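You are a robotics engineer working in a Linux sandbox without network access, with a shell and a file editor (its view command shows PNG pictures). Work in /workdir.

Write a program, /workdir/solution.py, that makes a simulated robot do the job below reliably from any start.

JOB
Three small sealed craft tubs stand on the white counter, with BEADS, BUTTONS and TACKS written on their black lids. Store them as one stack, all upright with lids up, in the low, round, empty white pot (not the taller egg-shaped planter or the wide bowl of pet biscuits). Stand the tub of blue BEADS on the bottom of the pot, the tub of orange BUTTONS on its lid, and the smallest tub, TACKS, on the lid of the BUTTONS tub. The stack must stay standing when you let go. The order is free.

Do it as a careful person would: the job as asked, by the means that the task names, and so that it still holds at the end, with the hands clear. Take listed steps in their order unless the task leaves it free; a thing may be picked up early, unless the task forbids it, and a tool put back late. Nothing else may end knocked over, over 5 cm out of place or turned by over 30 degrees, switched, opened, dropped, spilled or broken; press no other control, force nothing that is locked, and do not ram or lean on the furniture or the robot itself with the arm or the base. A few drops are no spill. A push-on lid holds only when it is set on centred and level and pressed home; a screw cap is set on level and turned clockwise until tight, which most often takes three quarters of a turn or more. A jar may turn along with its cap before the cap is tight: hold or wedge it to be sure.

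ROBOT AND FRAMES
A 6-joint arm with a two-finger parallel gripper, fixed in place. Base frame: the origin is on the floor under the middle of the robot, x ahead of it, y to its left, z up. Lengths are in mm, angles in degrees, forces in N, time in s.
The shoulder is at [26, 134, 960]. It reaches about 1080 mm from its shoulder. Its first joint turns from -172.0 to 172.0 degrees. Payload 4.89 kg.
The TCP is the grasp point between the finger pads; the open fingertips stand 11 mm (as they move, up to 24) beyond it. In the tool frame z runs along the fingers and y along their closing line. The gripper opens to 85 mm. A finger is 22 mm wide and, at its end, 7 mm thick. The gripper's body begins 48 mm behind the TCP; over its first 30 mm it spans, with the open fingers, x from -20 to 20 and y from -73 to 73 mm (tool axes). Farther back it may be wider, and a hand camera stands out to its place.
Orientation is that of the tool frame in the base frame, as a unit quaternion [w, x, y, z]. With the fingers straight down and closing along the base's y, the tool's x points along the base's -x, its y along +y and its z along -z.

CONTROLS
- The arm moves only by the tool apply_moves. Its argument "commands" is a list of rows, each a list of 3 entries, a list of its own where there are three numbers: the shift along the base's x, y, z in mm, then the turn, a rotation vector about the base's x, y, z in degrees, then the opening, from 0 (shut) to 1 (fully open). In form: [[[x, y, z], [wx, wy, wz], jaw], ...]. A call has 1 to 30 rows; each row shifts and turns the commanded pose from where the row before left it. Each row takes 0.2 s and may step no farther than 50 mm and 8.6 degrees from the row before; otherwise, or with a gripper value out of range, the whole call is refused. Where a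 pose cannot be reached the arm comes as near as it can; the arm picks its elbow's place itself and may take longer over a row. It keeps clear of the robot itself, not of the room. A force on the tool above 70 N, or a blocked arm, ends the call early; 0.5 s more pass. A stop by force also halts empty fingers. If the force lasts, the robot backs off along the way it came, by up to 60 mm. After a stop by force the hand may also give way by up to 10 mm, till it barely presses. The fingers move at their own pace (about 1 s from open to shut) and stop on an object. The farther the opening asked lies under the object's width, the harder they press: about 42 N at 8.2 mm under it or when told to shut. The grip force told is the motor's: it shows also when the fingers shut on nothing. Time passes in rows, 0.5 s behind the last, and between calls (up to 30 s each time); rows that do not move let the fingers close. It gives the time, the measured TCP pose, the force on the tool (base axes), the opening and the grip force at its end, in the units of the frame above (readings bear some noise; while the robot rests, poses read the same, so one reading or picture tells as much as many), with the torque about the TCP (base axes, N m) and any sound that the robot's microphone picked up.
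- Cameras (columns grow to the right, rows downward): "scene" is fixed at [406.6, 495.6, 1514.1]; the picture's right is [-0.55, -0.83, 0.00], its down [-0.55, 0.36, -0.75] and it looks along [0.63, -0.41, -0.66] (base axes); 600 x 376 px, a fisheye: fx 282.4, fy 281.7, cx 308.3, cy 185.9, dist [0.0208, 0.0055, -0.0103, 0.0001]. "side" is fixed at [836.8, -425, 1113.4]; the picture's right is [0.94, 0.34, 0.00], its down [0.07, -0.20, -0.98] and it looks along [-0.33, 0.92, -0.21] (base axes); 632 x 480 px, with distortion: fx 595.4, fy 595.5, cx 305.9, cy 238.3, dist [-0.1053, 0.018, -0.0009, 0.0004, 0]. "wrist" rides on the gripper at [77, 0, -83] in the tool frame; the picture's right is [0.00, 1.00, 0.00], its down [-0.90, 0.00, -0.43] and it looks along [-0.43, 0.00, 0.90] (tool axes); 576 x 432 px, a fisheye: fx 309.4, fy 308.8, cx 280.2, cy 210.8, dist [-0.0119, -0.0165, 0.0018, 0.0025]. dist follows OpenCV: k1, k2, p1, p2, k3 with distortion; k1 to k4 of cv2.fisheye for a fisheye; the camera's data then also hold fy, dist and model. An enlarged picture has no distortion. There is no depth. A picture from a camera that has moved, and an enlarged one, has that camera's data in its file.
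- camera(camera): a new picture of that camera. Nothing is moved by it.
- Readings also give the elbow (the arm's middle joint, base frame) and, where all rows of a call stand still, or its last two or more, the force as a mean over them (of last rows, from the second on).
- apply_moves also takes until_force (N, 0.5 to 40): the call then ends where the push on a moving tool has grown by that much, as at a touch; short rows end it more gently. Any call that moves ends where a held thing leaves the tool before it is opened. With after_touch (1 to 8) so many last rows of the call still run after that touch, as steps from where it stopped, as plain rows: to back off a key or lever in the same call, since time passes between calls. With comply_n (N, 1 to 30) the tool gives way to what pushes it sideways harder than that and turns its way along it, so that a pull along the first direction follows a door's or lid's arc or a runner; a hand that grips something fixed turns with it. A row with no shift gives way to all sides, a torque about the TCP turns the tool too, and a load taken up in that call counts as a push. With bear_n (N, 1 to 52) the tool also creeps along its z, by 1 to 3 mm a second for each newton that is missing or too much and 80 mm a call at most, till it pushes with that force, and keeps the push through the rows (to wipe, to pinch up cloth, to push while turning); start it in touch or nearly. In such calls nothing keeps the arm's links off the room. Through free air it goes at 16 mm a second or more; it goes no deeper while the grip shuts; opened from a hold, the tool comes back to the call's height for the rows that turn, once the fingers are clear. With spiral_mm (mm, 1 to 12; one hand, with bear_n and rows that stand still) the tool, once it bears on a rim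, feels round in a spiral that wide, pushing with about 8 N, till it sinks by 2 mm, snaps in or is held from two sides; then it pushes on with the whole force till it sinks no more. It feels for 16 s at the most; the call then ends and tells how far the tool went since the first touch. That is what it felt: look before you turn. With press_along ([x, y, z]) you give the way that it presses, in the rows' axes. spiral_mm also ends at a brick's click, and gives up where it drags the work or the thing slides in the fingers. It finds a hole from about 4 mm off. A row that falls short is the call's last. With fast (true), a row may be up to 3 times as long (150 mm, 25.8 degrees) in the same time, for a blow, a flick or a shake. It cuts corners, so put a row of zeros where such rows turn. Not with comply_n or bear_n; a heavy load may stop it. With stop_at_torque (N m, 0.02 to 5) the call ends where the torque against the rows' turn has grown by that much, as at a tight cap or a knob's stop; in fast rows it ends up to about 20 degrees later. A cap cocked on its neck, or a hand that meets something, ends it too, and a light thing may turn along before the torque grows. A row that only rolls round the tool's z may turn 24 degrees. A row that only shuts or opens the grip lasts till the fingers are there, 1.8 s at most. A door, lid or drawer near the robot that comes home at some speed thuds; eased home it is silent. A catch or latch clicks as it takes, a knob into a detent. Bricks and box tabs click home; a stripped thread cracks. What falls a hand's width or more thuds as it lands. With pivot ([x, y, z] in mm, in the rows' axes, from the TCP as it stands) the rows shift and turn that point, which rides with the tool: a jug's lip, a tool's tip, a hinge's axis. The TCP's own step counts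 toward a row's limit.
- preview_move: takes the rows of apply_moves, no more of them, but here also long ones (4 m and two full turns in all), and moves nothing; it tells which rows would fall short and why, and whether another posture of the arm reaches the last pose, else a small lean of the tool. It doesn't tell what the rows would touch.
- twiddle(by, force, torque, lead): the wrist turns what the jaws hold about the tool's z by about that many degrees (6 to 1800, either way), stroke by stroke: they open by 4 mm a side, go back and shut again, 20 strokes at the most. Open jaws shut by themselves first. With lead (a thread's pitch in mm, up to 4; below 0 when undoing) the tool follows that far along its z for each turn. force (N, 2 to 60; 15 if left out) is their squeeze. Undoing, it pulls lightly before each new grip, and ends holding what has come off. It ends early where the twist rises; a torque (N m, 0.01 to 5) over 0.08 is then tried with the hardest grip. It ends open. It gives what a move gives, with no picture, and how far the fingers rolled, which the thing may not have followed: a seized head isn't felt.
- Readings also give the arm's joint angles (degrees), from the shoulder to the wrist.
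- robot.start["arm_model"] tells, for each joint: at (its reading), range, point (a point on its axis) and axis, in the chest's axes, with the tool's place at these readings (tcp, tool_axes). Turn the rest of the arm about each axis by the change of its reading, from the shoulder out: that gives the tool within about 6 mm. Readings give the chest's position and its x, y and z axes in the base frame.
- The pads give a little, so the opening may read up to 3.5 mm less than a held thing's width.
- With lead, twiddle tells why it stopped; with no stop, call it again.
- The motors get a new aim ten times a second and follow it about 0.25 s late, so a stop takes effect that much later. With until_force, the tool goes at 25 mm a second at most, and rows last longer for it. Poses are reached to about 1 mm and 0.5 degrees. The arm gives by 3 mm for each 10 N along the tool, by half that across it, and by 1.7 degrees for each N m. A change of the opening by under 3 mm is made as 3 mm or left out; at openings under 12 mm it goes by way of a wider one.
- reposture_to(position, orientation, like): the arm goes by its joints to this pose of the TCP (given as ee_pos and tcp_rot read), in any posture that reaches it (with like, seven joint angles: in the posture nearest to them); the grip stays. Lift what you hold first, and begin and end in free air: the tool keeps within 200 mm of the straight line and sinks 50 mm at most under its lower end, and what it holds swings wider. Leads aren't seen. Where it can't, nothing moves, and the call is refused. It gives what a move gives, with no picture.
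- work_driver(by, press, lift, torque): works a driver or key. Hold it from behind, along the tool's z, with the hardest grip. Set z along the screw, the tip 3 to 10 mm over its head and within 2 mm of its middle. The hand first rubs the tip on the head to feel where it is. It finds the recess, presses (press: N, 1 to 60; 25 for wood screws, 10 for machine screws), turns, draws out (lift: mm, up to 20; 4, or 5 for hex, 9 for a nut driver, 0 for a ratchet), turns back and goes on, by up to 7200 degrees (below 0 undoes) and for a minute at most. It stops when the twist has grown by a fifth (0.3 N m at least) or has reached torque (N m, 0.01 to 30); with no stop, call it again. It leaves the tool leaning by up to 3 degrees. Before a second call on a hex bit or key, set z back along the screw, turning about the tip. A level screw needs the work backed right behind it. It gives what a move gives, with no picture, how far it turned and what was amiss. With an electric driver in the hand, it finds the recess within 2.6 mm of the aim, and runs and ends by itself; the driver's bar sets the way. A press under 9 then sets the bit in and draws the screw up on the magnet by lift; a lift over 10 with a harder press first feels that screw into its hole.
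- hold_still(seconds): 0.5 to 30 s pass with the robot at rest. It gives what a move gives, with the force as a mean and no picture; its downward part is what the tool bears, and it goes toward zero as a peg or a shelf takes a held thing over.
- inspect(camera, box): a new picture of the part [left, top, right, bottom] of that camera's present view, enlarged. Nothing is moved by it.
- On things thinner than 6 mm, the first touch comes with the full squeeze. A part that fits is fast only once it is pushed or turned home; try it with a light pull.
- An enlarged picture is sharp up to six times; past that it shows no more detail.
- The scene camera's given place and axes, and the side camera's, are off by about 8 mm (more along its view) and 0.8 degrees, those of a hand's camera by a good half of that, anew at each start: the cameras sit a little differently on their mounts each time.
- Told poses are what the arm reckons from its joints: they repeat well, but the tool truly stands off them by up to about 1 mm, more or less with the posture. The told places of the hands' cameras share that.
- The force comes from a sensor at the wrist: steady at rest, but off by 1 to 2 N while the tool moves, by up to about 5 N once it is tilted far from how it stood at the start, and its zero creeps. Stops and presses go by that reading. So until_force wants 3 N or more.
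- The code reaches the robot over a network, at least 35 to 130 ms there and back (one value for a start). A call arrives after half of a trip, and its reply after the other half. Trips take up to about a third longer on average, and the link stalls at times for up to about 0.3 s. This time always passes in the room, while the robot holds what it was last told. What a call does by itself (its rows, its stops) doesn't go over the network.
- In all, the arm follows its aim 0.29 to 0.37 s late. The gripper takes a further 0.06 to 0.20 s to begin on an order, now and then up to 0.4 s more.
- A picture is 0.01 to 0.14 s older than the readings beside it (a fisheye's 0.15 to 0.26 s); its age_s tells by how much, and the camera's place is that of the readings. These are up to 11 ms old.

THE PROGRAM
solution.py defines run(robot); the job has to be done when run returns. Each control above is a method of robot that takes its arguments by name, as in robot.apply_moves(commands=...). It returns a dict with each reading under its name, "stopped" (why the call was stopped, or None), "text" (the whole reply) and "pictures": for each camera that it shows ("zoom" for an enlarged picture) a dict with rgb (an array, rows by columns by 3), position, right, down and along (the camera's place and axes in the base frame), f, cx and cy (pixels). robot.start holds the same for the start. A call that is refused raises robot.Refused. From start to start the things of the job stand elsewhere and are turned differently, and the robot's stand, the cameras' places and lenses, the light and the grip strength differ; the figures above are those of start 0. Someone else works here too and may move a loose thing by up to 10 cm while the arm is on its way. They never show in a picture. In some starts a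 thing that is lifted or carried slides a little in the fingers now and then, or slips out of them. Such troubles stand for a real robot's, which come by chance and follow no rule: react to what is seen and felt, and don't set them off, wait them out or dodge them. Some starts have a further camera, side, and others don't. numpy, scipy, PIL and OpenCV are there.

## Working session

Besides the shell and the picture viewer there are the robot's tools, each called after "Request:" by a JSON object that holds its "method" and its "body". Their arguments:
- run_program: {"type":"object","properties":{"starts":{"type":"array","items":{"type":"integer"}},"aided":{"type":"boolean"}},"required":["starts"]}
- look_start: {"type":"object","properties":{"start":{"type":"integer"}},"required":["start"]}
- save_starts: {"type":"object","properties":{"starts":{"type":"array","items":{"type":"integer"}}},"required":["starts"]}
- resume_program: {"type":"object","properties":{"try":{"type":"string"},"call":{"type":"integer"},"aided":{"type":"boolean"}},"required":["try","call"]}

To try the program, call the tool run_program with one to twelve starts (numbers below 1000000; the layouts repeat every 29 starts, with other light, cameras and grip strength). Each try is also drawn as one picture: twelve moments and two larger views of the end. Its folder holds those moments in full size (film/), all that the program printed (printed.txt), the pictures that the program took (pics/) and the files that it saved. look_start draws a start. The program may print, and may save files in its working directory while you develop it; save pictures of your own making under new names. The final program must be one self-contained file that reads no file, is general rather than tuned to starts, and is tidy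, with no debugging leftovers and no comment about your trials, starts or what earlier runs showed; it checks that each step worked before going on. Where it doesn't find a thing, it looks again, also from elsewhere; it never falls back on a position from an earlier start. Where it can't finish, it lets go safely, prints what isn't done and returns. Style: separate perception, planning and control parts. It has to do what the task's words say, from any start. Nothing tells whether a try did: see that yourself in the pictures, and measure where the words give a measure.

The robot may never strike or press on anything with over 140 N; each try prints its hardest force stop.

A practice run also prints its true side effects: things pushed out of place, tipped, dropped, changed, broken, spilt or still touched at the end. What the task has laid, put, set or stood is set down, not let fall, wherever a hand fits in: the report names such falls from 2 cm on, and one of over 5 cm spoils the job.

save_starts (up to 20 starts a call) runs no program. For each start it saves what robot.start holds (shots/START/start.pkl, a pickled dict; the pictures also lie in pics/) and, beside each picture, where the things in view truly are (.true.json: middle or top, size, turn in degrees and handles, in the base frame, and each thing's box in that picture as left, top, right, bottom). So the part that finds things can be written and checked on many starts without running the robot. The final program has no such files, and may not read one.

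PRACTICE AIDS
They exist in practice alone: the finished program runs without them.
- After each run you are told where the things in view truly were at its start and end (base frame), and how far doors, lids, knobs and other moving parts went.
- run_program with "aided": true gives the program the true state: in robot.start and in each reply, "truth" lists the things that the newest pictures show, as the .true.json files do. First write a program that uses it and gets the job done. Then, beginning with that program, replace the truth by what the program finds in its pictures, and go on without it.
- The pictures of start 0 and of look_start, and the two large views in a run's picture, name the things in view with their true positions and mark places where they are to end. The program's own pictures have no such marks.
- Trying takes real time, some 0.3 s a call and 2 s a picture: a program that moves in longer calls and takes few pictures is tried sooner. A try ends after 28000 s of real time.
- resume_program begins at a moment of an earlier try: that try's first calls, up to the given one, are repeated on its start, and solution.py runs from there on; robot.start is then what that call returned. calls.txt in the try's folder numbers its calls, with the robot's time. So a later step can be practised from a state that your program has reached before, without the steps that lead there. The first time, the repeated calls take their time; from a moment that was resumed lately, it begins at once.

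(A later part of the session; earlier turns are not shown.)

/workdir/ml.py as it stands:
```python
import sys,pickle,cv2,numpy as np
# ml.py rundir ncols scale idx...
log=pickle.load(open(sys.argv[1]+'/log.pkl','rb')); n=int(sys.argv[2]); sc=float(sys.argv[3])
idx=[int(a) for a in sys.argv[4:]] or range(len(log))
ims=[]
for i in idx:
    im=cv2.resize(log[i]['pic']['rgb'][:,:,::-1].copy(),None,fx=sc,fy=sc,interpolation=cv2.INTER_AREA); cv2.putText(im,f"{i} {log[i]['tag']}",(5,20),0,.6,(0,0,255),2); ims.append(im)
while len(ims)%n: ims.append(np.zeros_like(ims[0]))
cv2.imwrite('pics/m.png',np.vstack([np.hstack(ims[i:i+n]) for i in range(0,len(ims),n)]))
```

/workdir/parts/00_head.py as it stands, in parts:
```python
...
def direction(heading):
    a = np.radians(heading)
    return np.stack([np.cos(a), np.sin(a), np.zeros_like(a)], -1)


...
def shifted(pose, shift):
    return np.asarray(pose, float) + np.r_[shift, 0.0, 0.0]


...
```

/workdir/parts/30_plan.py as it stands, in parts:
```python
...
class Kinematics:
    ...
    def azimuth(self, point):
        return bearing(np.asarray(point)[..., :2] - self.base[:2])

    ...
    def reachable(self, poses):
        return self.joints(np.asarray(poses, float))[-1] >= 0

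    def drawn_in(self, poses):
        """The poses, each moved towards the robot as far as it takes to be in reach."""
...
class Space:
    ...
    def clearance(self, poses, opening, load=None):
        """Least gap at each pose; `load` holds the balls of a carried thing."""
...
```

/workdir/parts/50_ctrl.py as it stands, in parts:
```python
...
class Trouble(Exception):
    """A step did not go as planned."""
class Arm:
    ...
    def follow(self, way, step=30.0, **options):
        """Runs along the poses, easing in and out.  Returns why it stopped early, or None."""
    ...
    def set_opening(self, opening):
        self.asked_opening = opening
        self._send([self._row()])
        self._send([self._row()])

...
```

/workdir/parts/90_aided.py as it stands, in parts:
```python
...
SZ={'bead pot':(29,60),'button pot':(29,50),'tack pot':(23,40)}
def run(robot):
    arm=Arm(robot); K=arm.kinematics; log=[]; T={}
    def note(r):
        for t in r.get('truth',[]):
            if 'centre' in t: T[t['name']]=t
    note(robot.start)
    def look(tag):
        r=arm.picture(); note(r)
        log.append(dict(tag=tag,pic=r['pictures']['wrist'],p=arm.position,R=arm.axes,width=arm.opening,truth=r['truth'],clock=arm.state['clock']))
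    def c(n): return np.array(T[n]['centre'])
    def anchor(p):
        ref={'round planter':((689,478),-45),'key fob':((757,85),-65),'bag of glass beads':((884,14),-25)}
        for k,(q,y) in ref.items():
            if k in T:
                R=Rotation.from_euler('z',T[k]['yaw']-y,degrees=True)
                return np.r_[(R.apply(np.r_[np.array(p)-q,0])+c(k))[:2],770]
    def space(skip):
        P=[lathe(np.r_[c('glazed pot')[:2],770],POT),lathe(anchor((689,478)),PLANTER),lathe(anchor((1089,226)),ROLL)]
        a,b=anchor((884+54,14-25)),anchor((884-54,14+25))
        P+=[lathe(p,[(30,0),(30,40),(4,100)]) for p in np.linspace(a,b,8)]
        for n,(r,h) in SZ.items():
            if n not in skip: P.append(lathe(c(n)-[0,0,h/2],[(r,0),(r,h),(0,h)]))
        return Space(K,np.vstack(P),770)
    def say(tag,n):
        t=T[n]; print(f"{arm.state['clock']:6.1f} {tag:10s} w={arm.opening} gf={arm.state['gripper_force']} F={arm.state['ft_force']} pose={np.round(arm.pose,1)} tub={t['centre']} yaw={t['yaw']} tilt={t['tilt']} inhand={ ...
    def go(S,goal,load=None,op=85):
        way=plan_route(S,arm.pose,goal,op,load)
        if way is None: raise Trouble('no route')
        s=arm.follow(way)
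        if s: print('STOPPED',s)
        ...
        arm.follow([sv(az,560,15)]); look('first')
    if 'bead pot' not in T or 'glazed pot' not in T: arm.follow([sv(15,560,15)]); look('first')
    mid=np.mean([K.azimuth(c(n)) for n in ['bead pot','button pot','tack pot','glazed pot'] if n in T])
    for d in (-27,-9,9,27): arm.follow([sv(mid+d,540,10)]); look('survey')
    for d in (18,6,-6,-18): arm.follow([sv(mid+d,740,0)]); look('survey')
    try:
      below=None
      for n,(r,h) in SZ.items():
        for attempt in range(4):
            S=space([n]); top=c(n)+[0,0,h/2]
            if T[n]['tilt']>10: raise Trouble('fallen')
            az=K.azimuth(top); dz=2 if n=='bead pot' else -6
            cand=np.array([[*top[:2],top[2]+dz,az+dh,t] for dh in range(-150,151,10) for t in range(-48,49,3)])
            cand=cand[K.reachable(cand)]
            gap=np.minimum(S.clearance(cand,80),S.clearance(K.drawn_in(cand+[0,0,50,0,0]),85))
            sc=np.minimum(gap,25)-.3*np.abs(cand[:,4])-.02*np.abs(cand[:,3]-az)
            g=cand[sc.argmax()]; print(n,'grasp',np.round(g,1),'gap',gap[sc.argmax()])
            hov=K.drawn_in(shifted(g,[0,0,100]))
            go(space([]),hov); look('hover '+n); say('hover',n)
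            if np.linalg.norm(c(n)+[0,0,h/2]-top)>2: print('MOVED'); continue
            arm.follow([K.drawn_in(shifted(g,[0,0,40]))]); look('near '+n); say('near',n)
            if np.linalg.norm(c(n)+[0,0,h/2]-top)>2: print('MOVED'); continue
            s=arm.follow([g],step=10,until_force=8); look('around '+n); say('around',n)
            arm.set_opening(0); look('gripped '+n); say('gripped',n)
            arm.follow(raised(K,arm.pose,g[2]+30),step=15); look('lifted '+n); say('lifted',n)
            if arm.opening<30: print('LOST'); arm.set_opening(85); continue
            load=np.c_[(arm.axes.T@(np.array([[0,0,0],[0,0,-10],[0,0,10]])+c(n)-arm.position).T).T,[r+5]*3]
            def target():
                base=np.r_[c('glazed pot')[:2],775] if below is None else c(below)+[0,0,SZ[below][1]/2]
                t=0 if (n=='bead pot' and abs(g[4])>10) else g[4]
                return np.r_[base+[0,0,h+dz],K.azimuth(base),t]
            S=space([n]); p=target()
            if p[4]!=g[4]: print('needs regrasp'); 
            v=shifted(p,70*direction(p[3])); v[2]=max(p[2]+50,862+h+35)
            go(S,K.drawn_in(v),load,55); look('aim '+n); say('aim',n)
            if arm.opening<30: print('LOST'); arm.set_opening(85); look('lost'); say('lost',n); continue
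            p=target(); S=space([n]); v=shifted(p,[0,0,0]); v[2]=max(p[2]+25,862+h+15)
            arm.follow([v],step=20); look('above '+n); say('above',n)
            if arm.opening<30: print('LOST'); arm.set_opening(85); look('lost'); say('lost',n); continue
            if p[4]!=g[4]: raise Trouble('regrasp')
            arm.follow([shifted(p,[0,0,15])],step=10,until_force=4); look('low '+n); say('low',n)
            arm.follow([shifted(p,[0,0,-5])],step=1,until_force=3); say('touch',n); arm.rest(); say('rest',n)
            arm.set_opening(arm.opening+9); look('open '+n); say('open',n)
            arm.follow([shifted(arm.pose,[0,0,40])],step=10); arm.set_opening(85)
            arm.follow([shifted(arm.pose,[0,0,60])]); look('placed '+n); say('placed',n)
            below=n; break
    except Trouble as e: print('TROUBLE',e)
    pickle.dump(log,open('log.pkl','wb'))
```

View /workdir/pics/m.png

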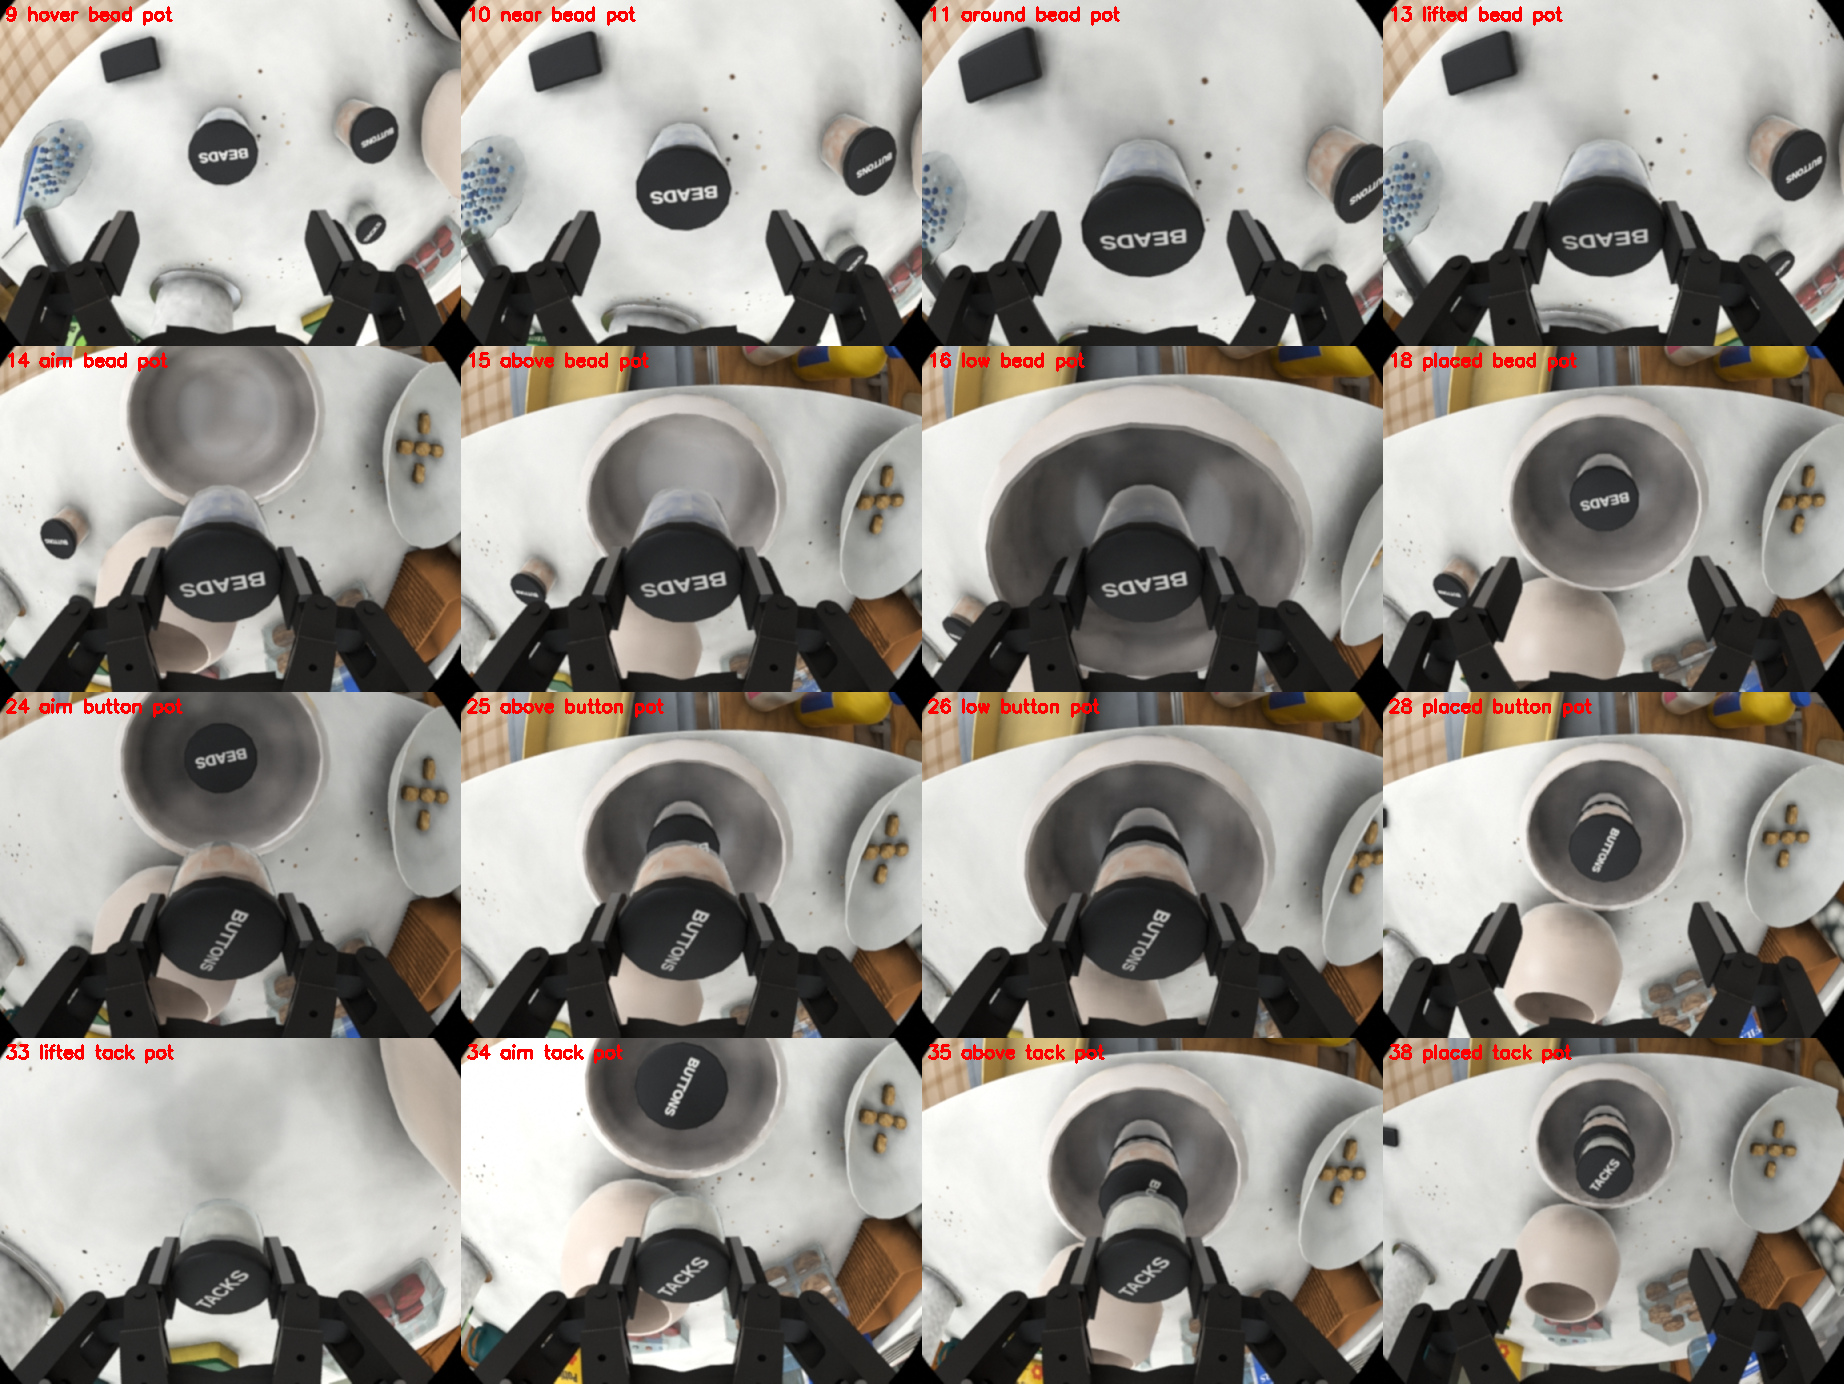

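```bash
cd /workdir; python3 - <<'E'
s=open('parts/90_aided.py').read()
s=s.replace("def run(robot):\n","def run(robot):\n    out=open('detail.txt','w')\n    import builtins\n    def print(*a): builtins.print(*a,file=out,flush=True)\n    np.set_printoptions(suppress=True)\n",1)
s=s.replace("""            if p[4]!=g[4]: print('needs regrasp'); 
""","""            if p[4]!=g[4]:
                print('needs regrasp')
                cand=np.array([[*(top+d*direction(az+a))[:2],g[2],az,0] for d in (60,90,120,150,200) for a in range(90,271,15)])
                cand=cand[K.reachable(cand+[0,0,30,0,0])]
                b=np.c_[[[0,0,30],[0,0,45]],[40,40]]
                ok=[min(np.linalg.norm(q[:2]-anchor(f)[:2]) for f in [(757,85),(700,140),(600,240),(800,40),(850,-10)])>100 for q in cand]; cand=cand[ok]
                gap=S.clearance(cand,85,b); q=cand[(np.minimum(gap,30)-.03*np.linalg.norm(cand[:,:2]-top[:2],axis=1)).argmax()]; q[3:]=g[3:]
                go(S,shifted(q,[0,0,25]),load,55); look('parked '+n); say('parked',n)
                arm.follow([shifted(q,[0,0,-5])],step=1.5,until_force=3); arm.set_opening(85); arm.follow([shifted(arm.pose,[0,0,50])]); look('left '+n); say('left',n); continue
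""")
s=s.replace("if arm.opening<30: print('LOST'); arm.set_opening(85); continue","if arm.opening<30: print('LOST'); arm.set_opening(85); look('lost'); say('lost',n); continue")
s=s.replace("range(4):","range(6):")
s=s.replace("if T[n]['tilt']>10: raise Trouble('fallen')","""if T[n]['tilt']>10:
                for dh in (0,60,-60):
                    go(space([]),K.drawn_in(np.r_[c(n)[:2],1000,K.azimuth(c(n))+dh,0])); look('fallen '+n); say('fallen',n)
                raise Trouble('fallen')""")
s=s.replace("    def note(r):\n        for t in r.get('truth',[]):\n            if 'centre' in t: T[t['name']]=t","    def note(r):\n        for t in r.get('truth',[]):\n            if 'centre' in t:\n                if t['name']=='glazed pot' and t['name'] in T and np.linalg.norm(np.array(t['centre'])-T[t['name']]['centre'])>3: print('POT MOVED',arm.state['clock'],t['centre'],T[t['name']]['centre'])\n                T[t['name']]=t\n            elif t['name']=='glazed pot' and 'top' in t: T['glazed pot']=dict(centre=[*t['top'][:2],816]) if 'glazed pot' not in T else T['glazed pot']")
open('parts/90_aided.py','w').write(s)
E
cat parts/00_head.py parts/30_plan.py parts/50_ctrl.py parts/90_aided.py > solution.py
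```

```text
(no output)
```

Request:
{"method": "run_program", "body": {"starts": [3,5,8,10,11,14,18,22,19,21], "aided": true}}

```text
start 3: the program ran to its end; ended at 185 s after 159 calls; force stops 0; side effects: none; picture: runs/006_start3/film.png
truly, at the start (base frame, mm): bead pot middle [827.0, 344.0, 800.0], turned 18.0 degrees; button pot middle [786.0, 246.0, 795.0], turned 92.0 degrees; tack pot middle [808.0, 440.0, 790.0], turned 114.0 degrees; speckled bowl middle [346.0, 686.0, 809.0], turned -45.0 degrees; pet biscuit middle [321.0, 661.0, 780.0], turned -135.0 degrees; pet biscuit middle [372.0, 661.0, 780.0], turned -45.0 degrees; pet biscuit middle [346.0, 686.0, 780.0], turned -45.0 degrees; pet biscuit middle [321.0, 711.0, 780.0], turned 135.0 degrees; pet biscuit middle [372.0, 711.0, 780.0], turned 45.0 degrees; tall tumbler middle [354.0, 856.0, 875.0], turned -45.0 degrees; glazed pot middle [546.0, 409.0, 816.0], turned 155.0 degrees
truly, at the end (base frame, mm): bead pot middle [546.0, 408.0, 805.0], turned 39.0 degrees; button pot middle [546.0, 409.0, 860.0], turned 112.0 degrees; tack pot middle [546.0, 409.0, 905.0], turned 154.0 degrees; glazed pot middle [546.0, 409.0, 816.0], turned 155.0 degrees; round planter middle [689.0, 548.0, 845.0], turned -45.0 degrees; pet biscuit middle [372.0, 661.0, 780.0], turned -45.0 degrees; yellow basket middle [523.0, 269.0, 657.0], turned -57.0 degrees; speckled bowl middle [346.0, 686.0, 809.0], turned -45.0 degrees; key fob middle [757.0, 156.0, 776.0], turned -65.0 degrees; pet biscuit middle [321.0, 661.0, 780.0], turned -135.0 degrees; pet biscuit middle [346.0, 686.0, 780.0], turned -45.0 degrees; pet biscuit middle [372.0, 711.0, 780.0], turned 45.0 degrees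; litter bin lid middle [526.0, 279.0, 615.0], turned to -0.0 degrees (shut 0.0, open 80.0); cookie middle [582.0, 805.0, 839.0], turned -45.0 degrees; cookie middle [642.0, 795.0, 839.0], turned 55.0 degrees; cookie middle [703.0, 786.0, 839.0], turned 155.0 degrees
truly, parts that move: cookie box lid turns from 0 (shut) to 110 (open) degrees: -0 at the start, -0 to -0 on the way, -0 at the end; litter bin lid turns from 0 (shut) to 80 (open) degrees: -0 at the start, -0 to -0 on the way, -0 at the end; cookie box lid turns from 0 (shut) to 110 (open) degrees: -0 at the start, -0 to -0 on the way, -0 at the end; cookie box lid turns from 0 (shut) to 110 (open) degrees: -0 at the start, -0 to -0 on the way, -0 at the end

start 5: the program ran to its end; ended at 172 s after 139 calls; force stops 0; side effects: none; picture: runs/006_start5/film.png
truly, at the start (base frame, mm): bead pot middle [970.0, 124.0, 800.0], turned -48.0 degrees; glazed pot top [528.0, 361.0, 775.0], turned -126.0 degrees; button pot middle [697.0, 171.0, 795.0], turned -118.0 degrees; tack pot middle [643.0, 258.0, 790.0], turned -92.0 degrees; key fob middle [757.0, 85.0, 776.0], turned -65.0 degrees
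truly, at the end (base frame, mm): bead pot middle [527.0, 361.0, 805.0], turned -23.0 degrees; glazed pot top [528.0, 361.0, 775.0], turned -126.0 degrees; button pot middle [527.0, 362.0, 860.0], turned -96.0 degrees; tack pot middle [527.0, 363.0, 905.0], turned -40.0 degrees; glazed pot middle [528.0, 361.0, 816.0], turned -126.0 degrees; round planter middle [689.0, 477.0, 845.0], turned -45.0 degrees; pet biscuit middle [372.0, 590.0, 780.0], turned -45.0 degrees; speckled bowl middle [346.0, 615.0, 809.0], turned -45.0 degrees; pet biscuit middle [321.0, 590.0, 780.0], turned -135.0 degrees; pet biscuit middle [346.0, 615.0, 780.0], turned -45.0 degrees; pet biscuit middle [372.0, 641.0, 780.0], turned 45.0 degrees; yellow basket middle [523.0, 198.0, 657.0], turned -57.0 degrees; cookie middle [582.0, 734.0, 839.0], turned -45.0 degrees; pet biscuit middle [321.0, 641.0, 780.0], turned 135.0 degrees; cookie box lid middle [647.0, 752.0, 877.0], turned to -0.0 degrees (shut 0.0, open 110.0); litter bin lid middle [526.0, 208.0, 615.0], turned to -0.0 degrees (shut 0.0, open 80.0)
truly, parts that move: cookie box lid turns from 0 (shut) to 110 (open) degrees: -0 at the start, -0 to -0 on the way, -0 at the end; litter bin lid turns from 0 (shut) to 80 (open) degrees: -0 at the start, -0 to -0 on the way, -0 at the end; litter bin clasp turns from 0 (shut) to 80 (open) degrees: -0 at the start, -0 to -0 on the way, -0 at the end; cookie box lid turns from 0 (shut) to 110 (open) degrees: -0 at the start, -0 to -0 on the way, -0 at the end; cookie box lid turns from 0 (shut) to 110 (open) degrees: -0 at the start, -0 to -0 on the way, -0 at the end

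start 8: the program ran to its end; ended at 186 s after 145 calls; force stops 0; side effects: none; picture: runs/006_start8/film.png
truly, at the start (base frame, mm): bead pot middle [510.0, -415.0, 800.0], turned -128.0 degrees; button pot middle [540.0, -268.0, 795.0], turned -126.0 degrees; tack pot middle [698.0, -566.0, 790.0], turned -36.0 degrees; key fob middle [368.0, -403.0, 776.0], turned -155.0 degrees; bag of glass beads middle [297.0, -530.0, 820.0], turned -115.0 degrees; round planter middle [760.0, -336.0, 845.0], turned -135.0 degrees; glazed pot middle [682.0, -159.0, 816.0], turned -135.0 degrees; paper towel roll middle [509.0, -735.0, 918.0], turned -135.0 degrees
truly, at the end (base frame, mm): bead pot middle [682.0, -159.0, 805.0], turned -98.0 degrees; button pot middle [681.0, -159.0, 860.0], turned -111.0 degrees; tack pot middle [681.0, -159.0, 905.0], turned -13.0 degrees; glazed pot middle [682.0, -159.0, 816.0], turned -135.0 degrees; round planter middle [760.0, -336.0, 845.0], turned -135.0 degrees; pet biscuit middle [873.0, -18.0, 780.0], turned -135.0 degrees; speckled bowl middle [898.0, 7.0, 809.0], turned -135.0 degrees; pet biscuit middle [873.0, 33.0, 780.0], turned 135.0 degrees; pet biscuit middle [898.0, 7.0, 780.0], turned -135.0 degrees; pet biscuit middle [923.0, -18.0, 780.0], turned -45.0 degrees; cookie middle [1017.0, -228.0, 839.0], turned -135.0 degrees; pet biscuit middle [923.0, 33.0, 780.0], turned 45.0 degrees; cookie middle [1007.0, -289.0, 839.0], turned -35.0 degrees; cookie box lid middle [1035.0, -293.0, 877.0], turned to -0.0 degrees (shut 0.0, open 110.0); cookie middle [998.0, -349.0, 839.0], turned 65.0 degrees; yellow basket middle [481.0, -170.0, 657.0], turned -147.0 degrees
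truly, parts that move: cookie box lid turns from 0 (shut) to 110 (open) degrees: -0 at the start, -0 to -0 on the way, -0 at the end; litter bin lid turns from 0 (shut) to 80 (open) degrees: -0 at the start, -0 to -0 on the way, -0 at the end; cookie box lid turns from 0 (shut) to 110 (open) degrees: -0 at the start, -0 to -0 on the way, -0 at the end; cookie box lid turns from 0 (shut) to 110 (open) degrees: -0 at the start, -0 to -0 on the way, -0 at the end; litter bin clasp turns from 0 (shut) to 80 (open) degrees: -0 at the start, -0 to -0 on the way, -0 at the end; remote down button slides from 0 (shut) to 3 (open) mm: -0 at the start, -0 to -0 on the way, -0 at the end

start 10: the program ran to its end; ended at 210 s after 164 calls; force stops 0; side effects: none; picture: runs/006_start10/film.png
truly, at the start (base frame, mm): bead pot middle [949.0, 444.0, 800.0], turned -126.0 degrees; glazed pot top [548.0, 435.0, 775.0], turned -45.0 degrees; button pot middle [687.0, 363.0, 795.0], turned -92.0 degrees; tack pot middle [1032.0, 98.0, 790.0], turned -100.0 degrees; glazed pot middle [548.0, 435.0, 816.0], turned -45.0 degrees; speckled bowl middle [382.0, 651.0, 809.0], turned -45.0 degrees; pet biscuit middle [407.0, 625.0, 780.0], turned -45.0 degrees; pet biscuit middle [356.0, 625.0, 780.0], turned -135.0 degrees
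truly, at the end (base frame, mm): bead pot middle [548.0, 435.0, 805.0], turned -110.0 degrees; glazed pot top [548.0, 435.0, 775.0], turned -45.0 degrees; button pot middle [548.0, 435.0, 860.0], turned -161.0 degrees; tack pot middle [548.0, 435.0, 905.0], turned -64.0 degrees; glazed pot middle [548.0, 435.0, 816.0], turned -45.0 degrees; round planter middle [725.0, 513.0, 845.0], turned -45.0 degrees; pet biscuit middle [407.0, 625.0, 780.0], turned -45.0 degrees; speckled bowl middle [382.0, 651.0, 809.0], turned -45.0 degrees; pet biscuit middle [356.0, 625.0, 780.0], turned -135.0 degrees; pet biscuit middle [382.0, 651.0, 780.0], turned -45.0 degrees; pet biscuit middle [407.0, 676.0, 780.0], turned 45.0 degrees; cookie middle [618.0, 769.0, 839.0], turned -45.0 degrees; pet biscuit middle [357.0, 676.0, 780.0], turned 135.0 degrees; cookie middle [678.0, 760.0, 839.0], turned 55.0 degrees; cookie box lid middle [682.0, 787.0, 877.0], turned to -0.0 degrees (shut 0.0, open 110.0); cookie middle [738.0, 750.0, 839.0], turned 155.0 degrees
truly, parts that move: cookie box lid turns from 0 (shut) to 110 (open) degrees: -0 at the start, -0 to -0 on the way, -0 at the end; litter bin lid turns from 0 (shut) to 80 (open) degrees: -0 at the start, -0 to -0 on the way, -0 at the end

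start 11: the program ran to its end; ended at 206 s after 170 calls; force stops 0; side effects: none; picture: runs/006_start11/film.png
truly, at the start (base frame, mm): bead pot middle [861.0, 416.0, 800.0], turned 168.0 degrees; glazed pot top [619.0, 357.0, 775.0], turned 137.0 degrees; button pot middle [725.0, 190.0, 795.0], turned 154.0 degrees; tack pot middle [1032.0, 83.0, 790.0], turned -123.0 degrees; key fob middle [792.0, 120.0, 776.0], turned -65.0 degrees; bag of glass beads middle [919.0, 49.0, 820.0], turned -25.0 degrees
truly, at the end (base frame, mm): bead pot middle [618.0, 357.0, 805.0], turned 177.0 degrees; glazed pot top [619.0, 357.0, 775.0], turned 137.0 degrees; button pot middle [619.0, 357.0, 860.0], turned 170.0 degrees; tack pot middle [619.0, 357.0, 905.0], turned -85.0 degrees; glazed pot middle [619.0, 357.0, 816.0], turned 137.0 degrees; round planter middle [725.0, 513.0, 845.0], turned -45.0 degrees; key fob middle [792.0, 120.0, 776.0], turned -65.0 degrees; yellow basket middle [559.0, 233.0, 657.0], turned -57.0 degrees; pet biscuit middle [407.0, 625.0, 780.0], turned -45.0 degrees; litter bin lid middle [561.0, 243.0, 615.0], turned to -0.0 degrees (shut 0.0, open 80.0); speckled bowl middle [382.0, 651.0, 809.0], turned -45.0 degrees; pet biscuit middle [356.0, 625.0, 780.0], turned -135.0 degrees; cookie middle [678.0, 760.0, 839.0], turned 55.0 degrees; pet biscuit middle [382.0, 651.0, 780.0], turned -45.0 degrees; cookie middle [738.0, 750.0, 839.0], turned 155.0 degrees; cookie middle [618.0, 769.0, 839.0], turned -45.0 degrees
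truly, parts that move: cookie box lid turns from 0 (shut) to 110 (open) degrees: -0 at the start, -0 to -0 on the way, -0 at the end; litter bin lid turns from 0 (shut) to 80 (open) degrees: -0 at the start, -0 to -0 on the way, -0 at the end; litter bin clasp turns from 0 (shut) to 80 (open) degrees: -0 at the start, -0 to -0 on the way, -0 at the end

start 14: the program ran to its end; ended at 206 s after 170 calls; force stops 0; side effects: none; picture: runs/006_start14/film.png
truly, at the start (base frame, mm): bead pot middle [906.0, 504.0, 800.0], turned -148.0 degrees; glazed pot top [548.0, 435.0, 775.0], turned -45.0 degrees; button pot middle [730.0, 226.0, 795.0], turned 76.0 degrees; tack pot middle [957.0, 410.0, 790.0], turned 27.0 degrees; key fob middle [792.0, 120.0, 776.0], turned -65.0 degrees; bag of glass beads middle [919.0, 49.0, 820.0], turned -25.0 degrees
truly, at the end (base frame, mm): bead pot middle [548.0, 435.0, 805.0], turned -130.0 degrees; glazed pot top [548.0, 435.0, 775.0], turned -45.0 degrees; button pot middle [547.0, 435.0, 860.0], turned 94.0 degrees; tack pot middle [548.0, 436.0, 905.0], turned 43.0 degrees; glazed pot middle [548.0, 435.0, 816.0], turned -45.0 degrees; round planter middle [725.0, 513.0, 845.0], turned -45.0 degrees; pet biscuit middle [407.0, 625.0, 780.0], turned -45.0 degrees; speckled bowl middle [382.0, 651.0, 809.0], turned -45.0 degrees; pet biscuit middle [356.0, 625.0, 780.0], turned -135.0 degrees; pet biscuit middle [382.0, 651.0, 780.0], turned -45.0 degrees; pet biscuit middle [407.0, 676.0, 780.0], turned 45.0 degrees; cookie middle [618.0, 769.0, 839.0], turned -45.0 degrees; pet biscuit middle [357.0, 676.0, 780.0], turned 135.0 degrees; cookie middle [678.0, 760.0, 839.0], turned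 55.0 degrees; cookie box lid middle [682.0, 787.0, 877.0], turned to -0.0 degrees (shut 0.0, open 110.0); cookie middle [738.0, 750.0, 839.0], turned 155.0 degrees
truly, parts that move: cookie box lid turns from 0 (shut) to 110 (open) degrees: -0 at the start, -0 to -0 on the way, -0 at the end; remote down button slides from 0 (shut) to 3 (open) mm: -0 at the start, -0 to -0 on the way, -0 at the end; remote up button slides from 0 (shut) to 3 (open) mm: -0 at the start, -0 to -0 on the way, -0 at the end; litter bin lid turns from 0 (shut) to 80 (open) degrees: -0 at the start, -0 to -0 on the way, -0 at the end

start 18: the program ran to its end; ended at 254 s after 193 calls; force stops 0; side effects: none; picture: runs/006_start18/film.png
truly, at the start (base frame, mm): bead pot middle [811.0, -295.0, 800.0], turned -74.0 degrees; button pot middle [588.0, 74.0, 795.0], turned 135.0 degrees; tack pot middle [786.0, -133.0, 790.0], turned -113.0 degrees; paper towel roll middle [580.0, -382.0, 918.0], turned -135.0 degrees; paper towel stand middle [580.0, -382.0, 950.0], turned -95.0 degrees; bag of glass beads middle [368.0, -177.0, 820.0], turned -115.0 degrees; torch middle [322.0, -357.0, 792.0], turned -73.0 degrees; key fob middle [438.0, -49.0, 776.0], turned -155.0 degrees
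truly, at the end (base frame, mm): bead pot middle [752.0, 195.0, 805.0], turned -26.0 degrees; button pot middle [752.0, 195.0, 860.0], turned 143.0 degrees; tack pot middle [750.0, 194.0, 905.0], turned -137.0 degrees; glazed pot middle [753.0, 195.0, 816.0], turned -135.0 degrees; round planter middle [831.0, 18.0, 845.0], turned -135.0 degrees; pet biscuit middle [943.0, 335.0, 780.0], turned -135.0 degrees; speckled bowl middle [969.0, 361.0, 809.0], turned -135.0 degrees; pet biscuit middle [943.0, 386.0, 780.0], turned 135.0 degrees; pet biscuit middle [969.0, 361.0, 780.0], turned -135.0 degrees; pet biscuit middle [994.0, 335.0, 780.0], turned -45.0 degrees; cookie middle [1087.0, 125.0, 839.0], turned -135.0 degrees; pet biscuit middle [994.0, 386.0, 780.0], turned 45.0 degrees; cookie middle [1078.0, 65.0, 839.0], turned -35.0 degrees; cookie box lid middle [1105.0, 61.0, 877.0], turned to -0.0 degrees (shut 0.0, open 110.0); cookie middle [1068.0, 5.0, 839.0], turned 65.0 degrees; yellow basket middle [552.0, 184.0, 657.0], turned -147.0 degrees
truly, parts that move: cookie box lid turns from 0 (shut) to 110 (open) degrees: -0 at the start, -0 to -0 on the way, -0 at the end; remote down button slides from 0 (shut) to 3 (open) mm: -0 at the start, -0 to -0 on the way, -0 at the end; remote up button slides from 0 (shut) to 3 (open) mm: -0 at the start, -0 to -0 on the way, -0 at the end; cookie box lid turns from 0 (shut) to 110 (open) degrees: -0 at the start, -0 to -0 on the way, -0 at the end; cookie box lid turns from 0 (shut) to 110 (open) degrees: -0 at the start, -0 to -0 on the way, -0 at the end; litter bin lid turns from 0 (shut) to 80 (open) degrees: -0 at the start, -0 to -0 on the way, -0 at the end; litter bin clasp turns from 0 (shut) to 80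 (open) degrees: -0 at the start, -0 to -0 on the way, -0 at the end

start 22: the program ran to its end; ended at 184 s after 148 calls; force stops 0; side effects: none; picture: runs/006_start22/film.png
truly, at the start (base frame, mm): bead pot middle [856.0, -235.0, 800.0], turned 94.0 degrees; button pot middle [605.0, -116.0, 795.0], turned -18.0 degrees; tack pot middle [739.0, 74.0, 790.0], turned -45.0 degrees; paper towel roll middle [651.0, -311.0, 918.0], turned -135.0 degrees; torch middle [392.0, -286.0, 792.0], turned -73.0 degrees; paper towel stand middle [651.0, -311.0, 950.0], turned -95.0 degrees; power bank middle [361.0, -452.0, 778.0], turned -133.0 degrees; plant stake middle [262.0, -361.0, 772.0], turned -132.0 degrees; bag of glass beads middle [438.0, -106.0, 820.0], turned -115.0 degrees; trash bag box middle [492.0, -633.0, 842.0], turned -139.0 degrees; pack of folded trash bags middle [492.0, -633.0, 828.0], turned -139.0 degrees
truly, at the end (base frame, mm): bead pot middle [824.0, 265.0, 805.0], turned 80.0 degrees; button pot middle [824.0, 265.0, 860.0], turned 14.0 degrees; tack pot middle [824.0, 265.0, 905.0], turned -32.0 degrees; glazed pot middle [824.0, 265.0, 816.0], turned -135.0 degrees; round planter middle [902.0, 89.0, 845.0], turned -135.0 degrees; pet biscuit middle [1014.0, 406.0, 780.0], turned -135.0 degrees; speckled bowl middle [1039.0, 432.0, 809.0], turned -135.0 degrees; pet biscuit middle [1014.0, 457.0, 780.0], turned 135.0 degrees; pet biscuit middle [1039.0, 432.0, 780.0], turned -135.0 degrees; pet biscuit middle [1065.0, 406.0, 780.0], turned -45.0 degrees; cookie middle [1158.0, 196.0, 839.0], turned -135.0 degrees; pet biscuit middle [1065.0, 457.0, 780.0], turned 45.0 degrees; cookie middle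 [1149.0, 136.0, 839.0], turned -35.0 degrees; cookie box lid middle [1176.0, 131.0, 877.0], turned to -0.0 degrees (shut 0.0, open 110.0); cookie middle [1139.0, 75.0, 839.0], turned 65.0 degrees; cookie middle [1165.0, 197.0, 785.0], turned -135.0 degrees
truly, parts that move: cookie box lid turns from 0 (shut) to 110 (open) degrees: -0 at the start, -0 to -0 on the way, -0 at the end; remote down button slides from 0 (shut) to 3 (open) mm: -0 at the start, -0 to -0 on the way, -0 at the end; remote up button slides from 0 (shut) to 3 (open) mm: -0 at the start, -0 to -0 on the way, -0 at the end; cookie box lid turns from 0 (shut) to 110 (open) degrees: -0 at the start, -0 to -0 on the way, -0 at the end; cookie box lid turns from 0 (shut) to 110 (open) degrees: -0 at the start, -0 to -0 on the way, -0 at the end; litter bin lid turns from 0 (shut) to 80 (open) degrees: -0 at the start, -0 to -0 on the way, -0 at the end

start 19: the program ran to its end; ended at 252 s after 205 calls; force stops 0; side effects: none; picture: runs/006_start19/film.png
truly, at the start (base frame, mm): bead pot middle [788.0, 413.0, 800.0], turned -170.0 degrees; glazed pot top [442.0, 470.0, 775.0], turned -45.0 degrees; button pot middle [688.0, 350.0, 795.0], turned 34.0 degrees; tack pot middle [904.0, 414.0, 790.0], turned -155.0 degrees; glazed pot middle [442.0, 470.0, 816.0], turned -45.0 degrees; speckled bowl middle [276.0, 686.0, 809.0], turned -45.0 degrees; pet biscuit middle [250.0, 661.0, 780.0], turned -135.0 degrees; pet biscuit middle [301.0, 661.0, 780.0], turned -45.0 degrees
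truly, at the end (base frame, mm): bead pot middle [442.0, 470.0, 805.0], turned -155.0 degrees; glazed pot top [442.0, 470.0, 775.0], turned -45.0 degrees; button pot middle [441.0, 470.0, 860.0], turned 56.0 degrees; tack pot middle [441.0, 470.0, 905.0], turned -132.0 degrees; glazed pot middle [442.0, 470.0, 816.0], turned -45.0 degrees; round planter middle [619.0, 548.0, 845.0], turned -45.0 degrees; pet biscuit middle [301.0, 661.0, 780.0], turned -45.0 degrees; speckled bowl middle [276.0, 686.0, 809.0], turned -45.0 degrees; pet biscuit middle [250.0, 661.0, 780.0], turned -135.0 degrees; pet biscuit middle [276.0, 686.0, 780.0], turned -45.0 degrees; pet biscuit middle [301.0, 711.0, 780.0], turned 45.0 degrees; cookie middle [512.0, 805.0, 839.0], turned -45.0 degrees; pet biscuit middle [250.0, 711.0, 780.0], turned 135.0 degrees; cookie middle [572.0, 795.0, 839.0], turned 55.0 degrees; cookie box lid middle [576.0, 822.0, 877.0], turned to -0.0 degrees (shut 0.0, open 110.0); cookie middle [632.0, 786.0, 839.0], turned 155.0 degrees
truly, parts that move: cookie box lid turns from 0 (shut) to 110 (open) degrees: -0 at the start, -0 to -0 on the way, -0 at the end; cookie box lid turns from 0 (shut) to 110 (open) degrees: -0 at the start, -0 to -0 on the way, -0 at the end; cookie box lid turns from 0 (shut) to 110 (open) degrees: -0 at the start, -0 to -0 on the way, -0 at the end; litter bin lid turns from 0 (shut) to 80 (open) degrees: -0 at the start, -0 to -0 on the way, -0 at the end; remote down button slides from 0 (shut) to 3 (open) mm: -0 at the start, -0 to -0 on the way, -0 at the end

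start 21: the program ran to its end; ended at 184 s after 140 calls; force stops 0; side effects: none; picture: runs/006_start21/film.png
truly, at the start (base frame, mm): bead pot middle [926.0, 366.0, 800.0], turned 102.0 degrees; glazed pot top [513.0, 470.0, 775.0], turned -45.0 degrees; button pot middle [799.0, 222.0, 795.0], turned -26.0 degrees; tack pot middle [985.0, 144.0, 790.0], turned 6.0 degrees; key fob middle [757.0, 156.0, 776.0], turned -65.0 degrees; glazed pot middle [513.0, 470.0, 816.0], turned -45.0 degrees
truly, at the end (base frame, mm): bead pot middle [513.0, 470.0, 805.0], turned 124.0 degrees; button pot middle [513.0, 470.0, 860.0], turned 4.0 degrees; tack pot middle [514.0, 471.0, 905.0], turned -176.0 degrees; glazed pot middle [513.0, 470.0, 816.0], turned -45.0 degrees; round planter middle [689.0, 548.0, 845.0], turned -45.0 degrees; pet biscuit middle [372.0, 661.0, 780.0], turned -45.0 degrees; speckled bowl middle [346.0, 686.0, 809.0], turned -45.0 degrees; pet biscuit middle [321.0, 661.0, 780.0], turned -135.0 degrees; pet biscuit middle [346.0, 686.0, 780.0], turned -45.0 degrees; pet biscuit middle [372.0, 711.0, 780.0], turned 45.0 degrees; cookie middle [582.0, 805.0, 839.0], turned -45.0 degrees; pet biscuit middle [321.0, 711.0, 780.0], turned 135.0 degrees; cookie middle [642.0, 795.0, 839.0], turned 55.0 degrees; cookie box lid middle [647.0, 822.0, 877.0], turned to -0.0 degrees (shut 0.0, open 110.0); cookie middle [703.0, 786.0, 839.0], turned 155.0 degrees; cookie box middle [647.0, 824.0, 849.0], turned -9.0 degrees
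truly, parts that move: cookie box lid turns from 0 (shut) to 110 (open) degrees: -0 at the start, -0 to -0 on the way, -0 at the end; litter bin lid turns from 0 (shut) to 80 (open) degrees: -0 at the start, -0 to -0 on the way, -0 at the end
```

```bash
cd /workdir
cat > ev.py <<'E'
import sys,re,numpy as np
for d in sys.argv[1:]:
    print('==',d); ref=None; prev=None
    for l in open(d+'/detail.txt'):
        m=re.match(r'\s*([\d.]+) (\w+)\s+w=([\d.]+) gf=([\d.]+).*pose=\[(.*?)\] tub=\[(.*?)\] yaw=(\S+) tilt=(\S+) inhand=\[(.*?)\](.*)',l)
        if not m:
            if 'grasp [' in l:
                v=l.split('[')[1].replace(']','').split()
                if abs(float(v[4]))>10 or float(v[6])<20: print('  ',l.strip()[:75])
            else: print('  ',l.strip())
            continue
        t,tag,w,gf=m.group(1,2,3,4); ih=np.array(m.group(9).split(),float); tub=m.group(6)
        if tag=='gripped': ref=ih; tl=0; 
        elif tag in('lifted','aim','above','low','parked') and (np.abs(ih-ref).max()>2 or abs(float(m.group(8))-tl)>2):
            print('   slide',t,tag,w,gf,np.round(ih-ref,1),'tilt',m.group(8),tub,m.group(10)); ref=ih; tl=float(m.group(8))
        elif tag in('lost','fallen'): print('  ',t,tag,tub,'tilt',m.group(8),'pose',m.group(5))
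        if tag=='hover': prev=np.array(eval(tub))
        if tag in('near','around') and np.linalg.norm(np.array(eval(tub))-prev)>2: print('   moved at',tag,np.array(eval(tub))-prev); prev=np.array(eval(tub))
E
python3 ev.py runs/006_*
```

```text
== runs/006_start10
   bead pot grasp [949.  444.  832.   26.5  21. ] gap 60.0
   needs regrasp
   tack pot grasp [1032.    98.   804.     5.8   15. ] gap 13.19102115261321
== runs/006_start11
   moved at near [-68.   4.   0.]
   MOVED
   bead pot grasp [793.  420.  832.  119.8  15. ] gap 25.747677839225325
   needs regrasp
   tack pot grasp [1032.    83.   804.    -5.1   15. ] gap 8.524352579892815
== runs/006_start14
   bead pot grasp [906.  504.  832.   40.8  18. ] gap 35.20928889613998
   needs regrasp
   moved at near [ 8. 56.  0.]
   MOVED
   tack pot grasp [957.  410.  804.   24.6  18. ] gap 57.343614758472654
== runs/006_start18
   bead pot grasp [ 811.  -295.   832.    38.5  -21. ] gap 24.973895329173715
   moved at near [-91.  11.   0.]
   MOVED
   bead pot grasp [ 720.  -284.   832.   -33.3   27. ] gap 25.66569212572277
   needs regrasp
   slide 101.6 lifted 0.0 19.6 [-4.2 -4.3 31.1] tilt 0 627.0, -213.0, 800.0   
   LOST
   106.1 lost 627.0, -213.0, 800.0 tilt 0 pose  624.8 -208.   862.3  -20.3    0.1
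== runs/006_start19
   STOPPED stopped in row 6: the held thing left the tool; the commanded pose is now the measured one
   slide 56.8 aim 0.0 30.0 [-17.6  33.5 186.6] tilt 0 787.0, 450.0, 800.0   
   LOST
   61.0 lost 787.0, 450.0, 800.0 tilt 0 pose  787.9  413.5 1018.9   29.4   -0.1
   STOPPED stopped in row 5: the held thing left the tool; the commanded pose is now the measured one
   slide 81.6 aim 0.0 32.9 [  6.6  11.2 132.4] tilt 0 777.0, 455.0, 800.0   
   LOST
   85.9 lost 777.0, 455.0, 800.0 tilt 0 pose 787.1 449.5 964.5  31.7   0.4
   slide 201.1 lifted 0.0 33.1 [ 1.3 16.  30.6] tilt 0 898.0, 429.0, 790.0   
   LOST
   205.2 lost 892.0, 440.0, 790.0 tilt 0 pose 903.4 413.5 834.2  26.2   5.8
== runs/006_start21
== runs/006_start22
   bead pot grasp [ 856.  -235.   832.    63.6  -36. ] gap 24.895216671136254
   moved at near [34. 92.  0.]
   MOVED
== runs/006_start3
   slide 95.9 lifted 0.0 21.3 [-11.    2.6  30.1] tilt 0 795.0, 252.0, 795.0   
   LOST
   100.0 lost 795.0, 252.0, 795.0 tilt 0 pose 786.  245.8 844.2  18.6  -0.3
   slide 120.7 aim 55.2 24.0 [ 0.2 -1.   2.5] tilt 1 601.0, 453.0, 925.0   
== runs/006_start5
== runs/006_start8
   moved at near [-40.  54.   0.]
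   MOVED
```

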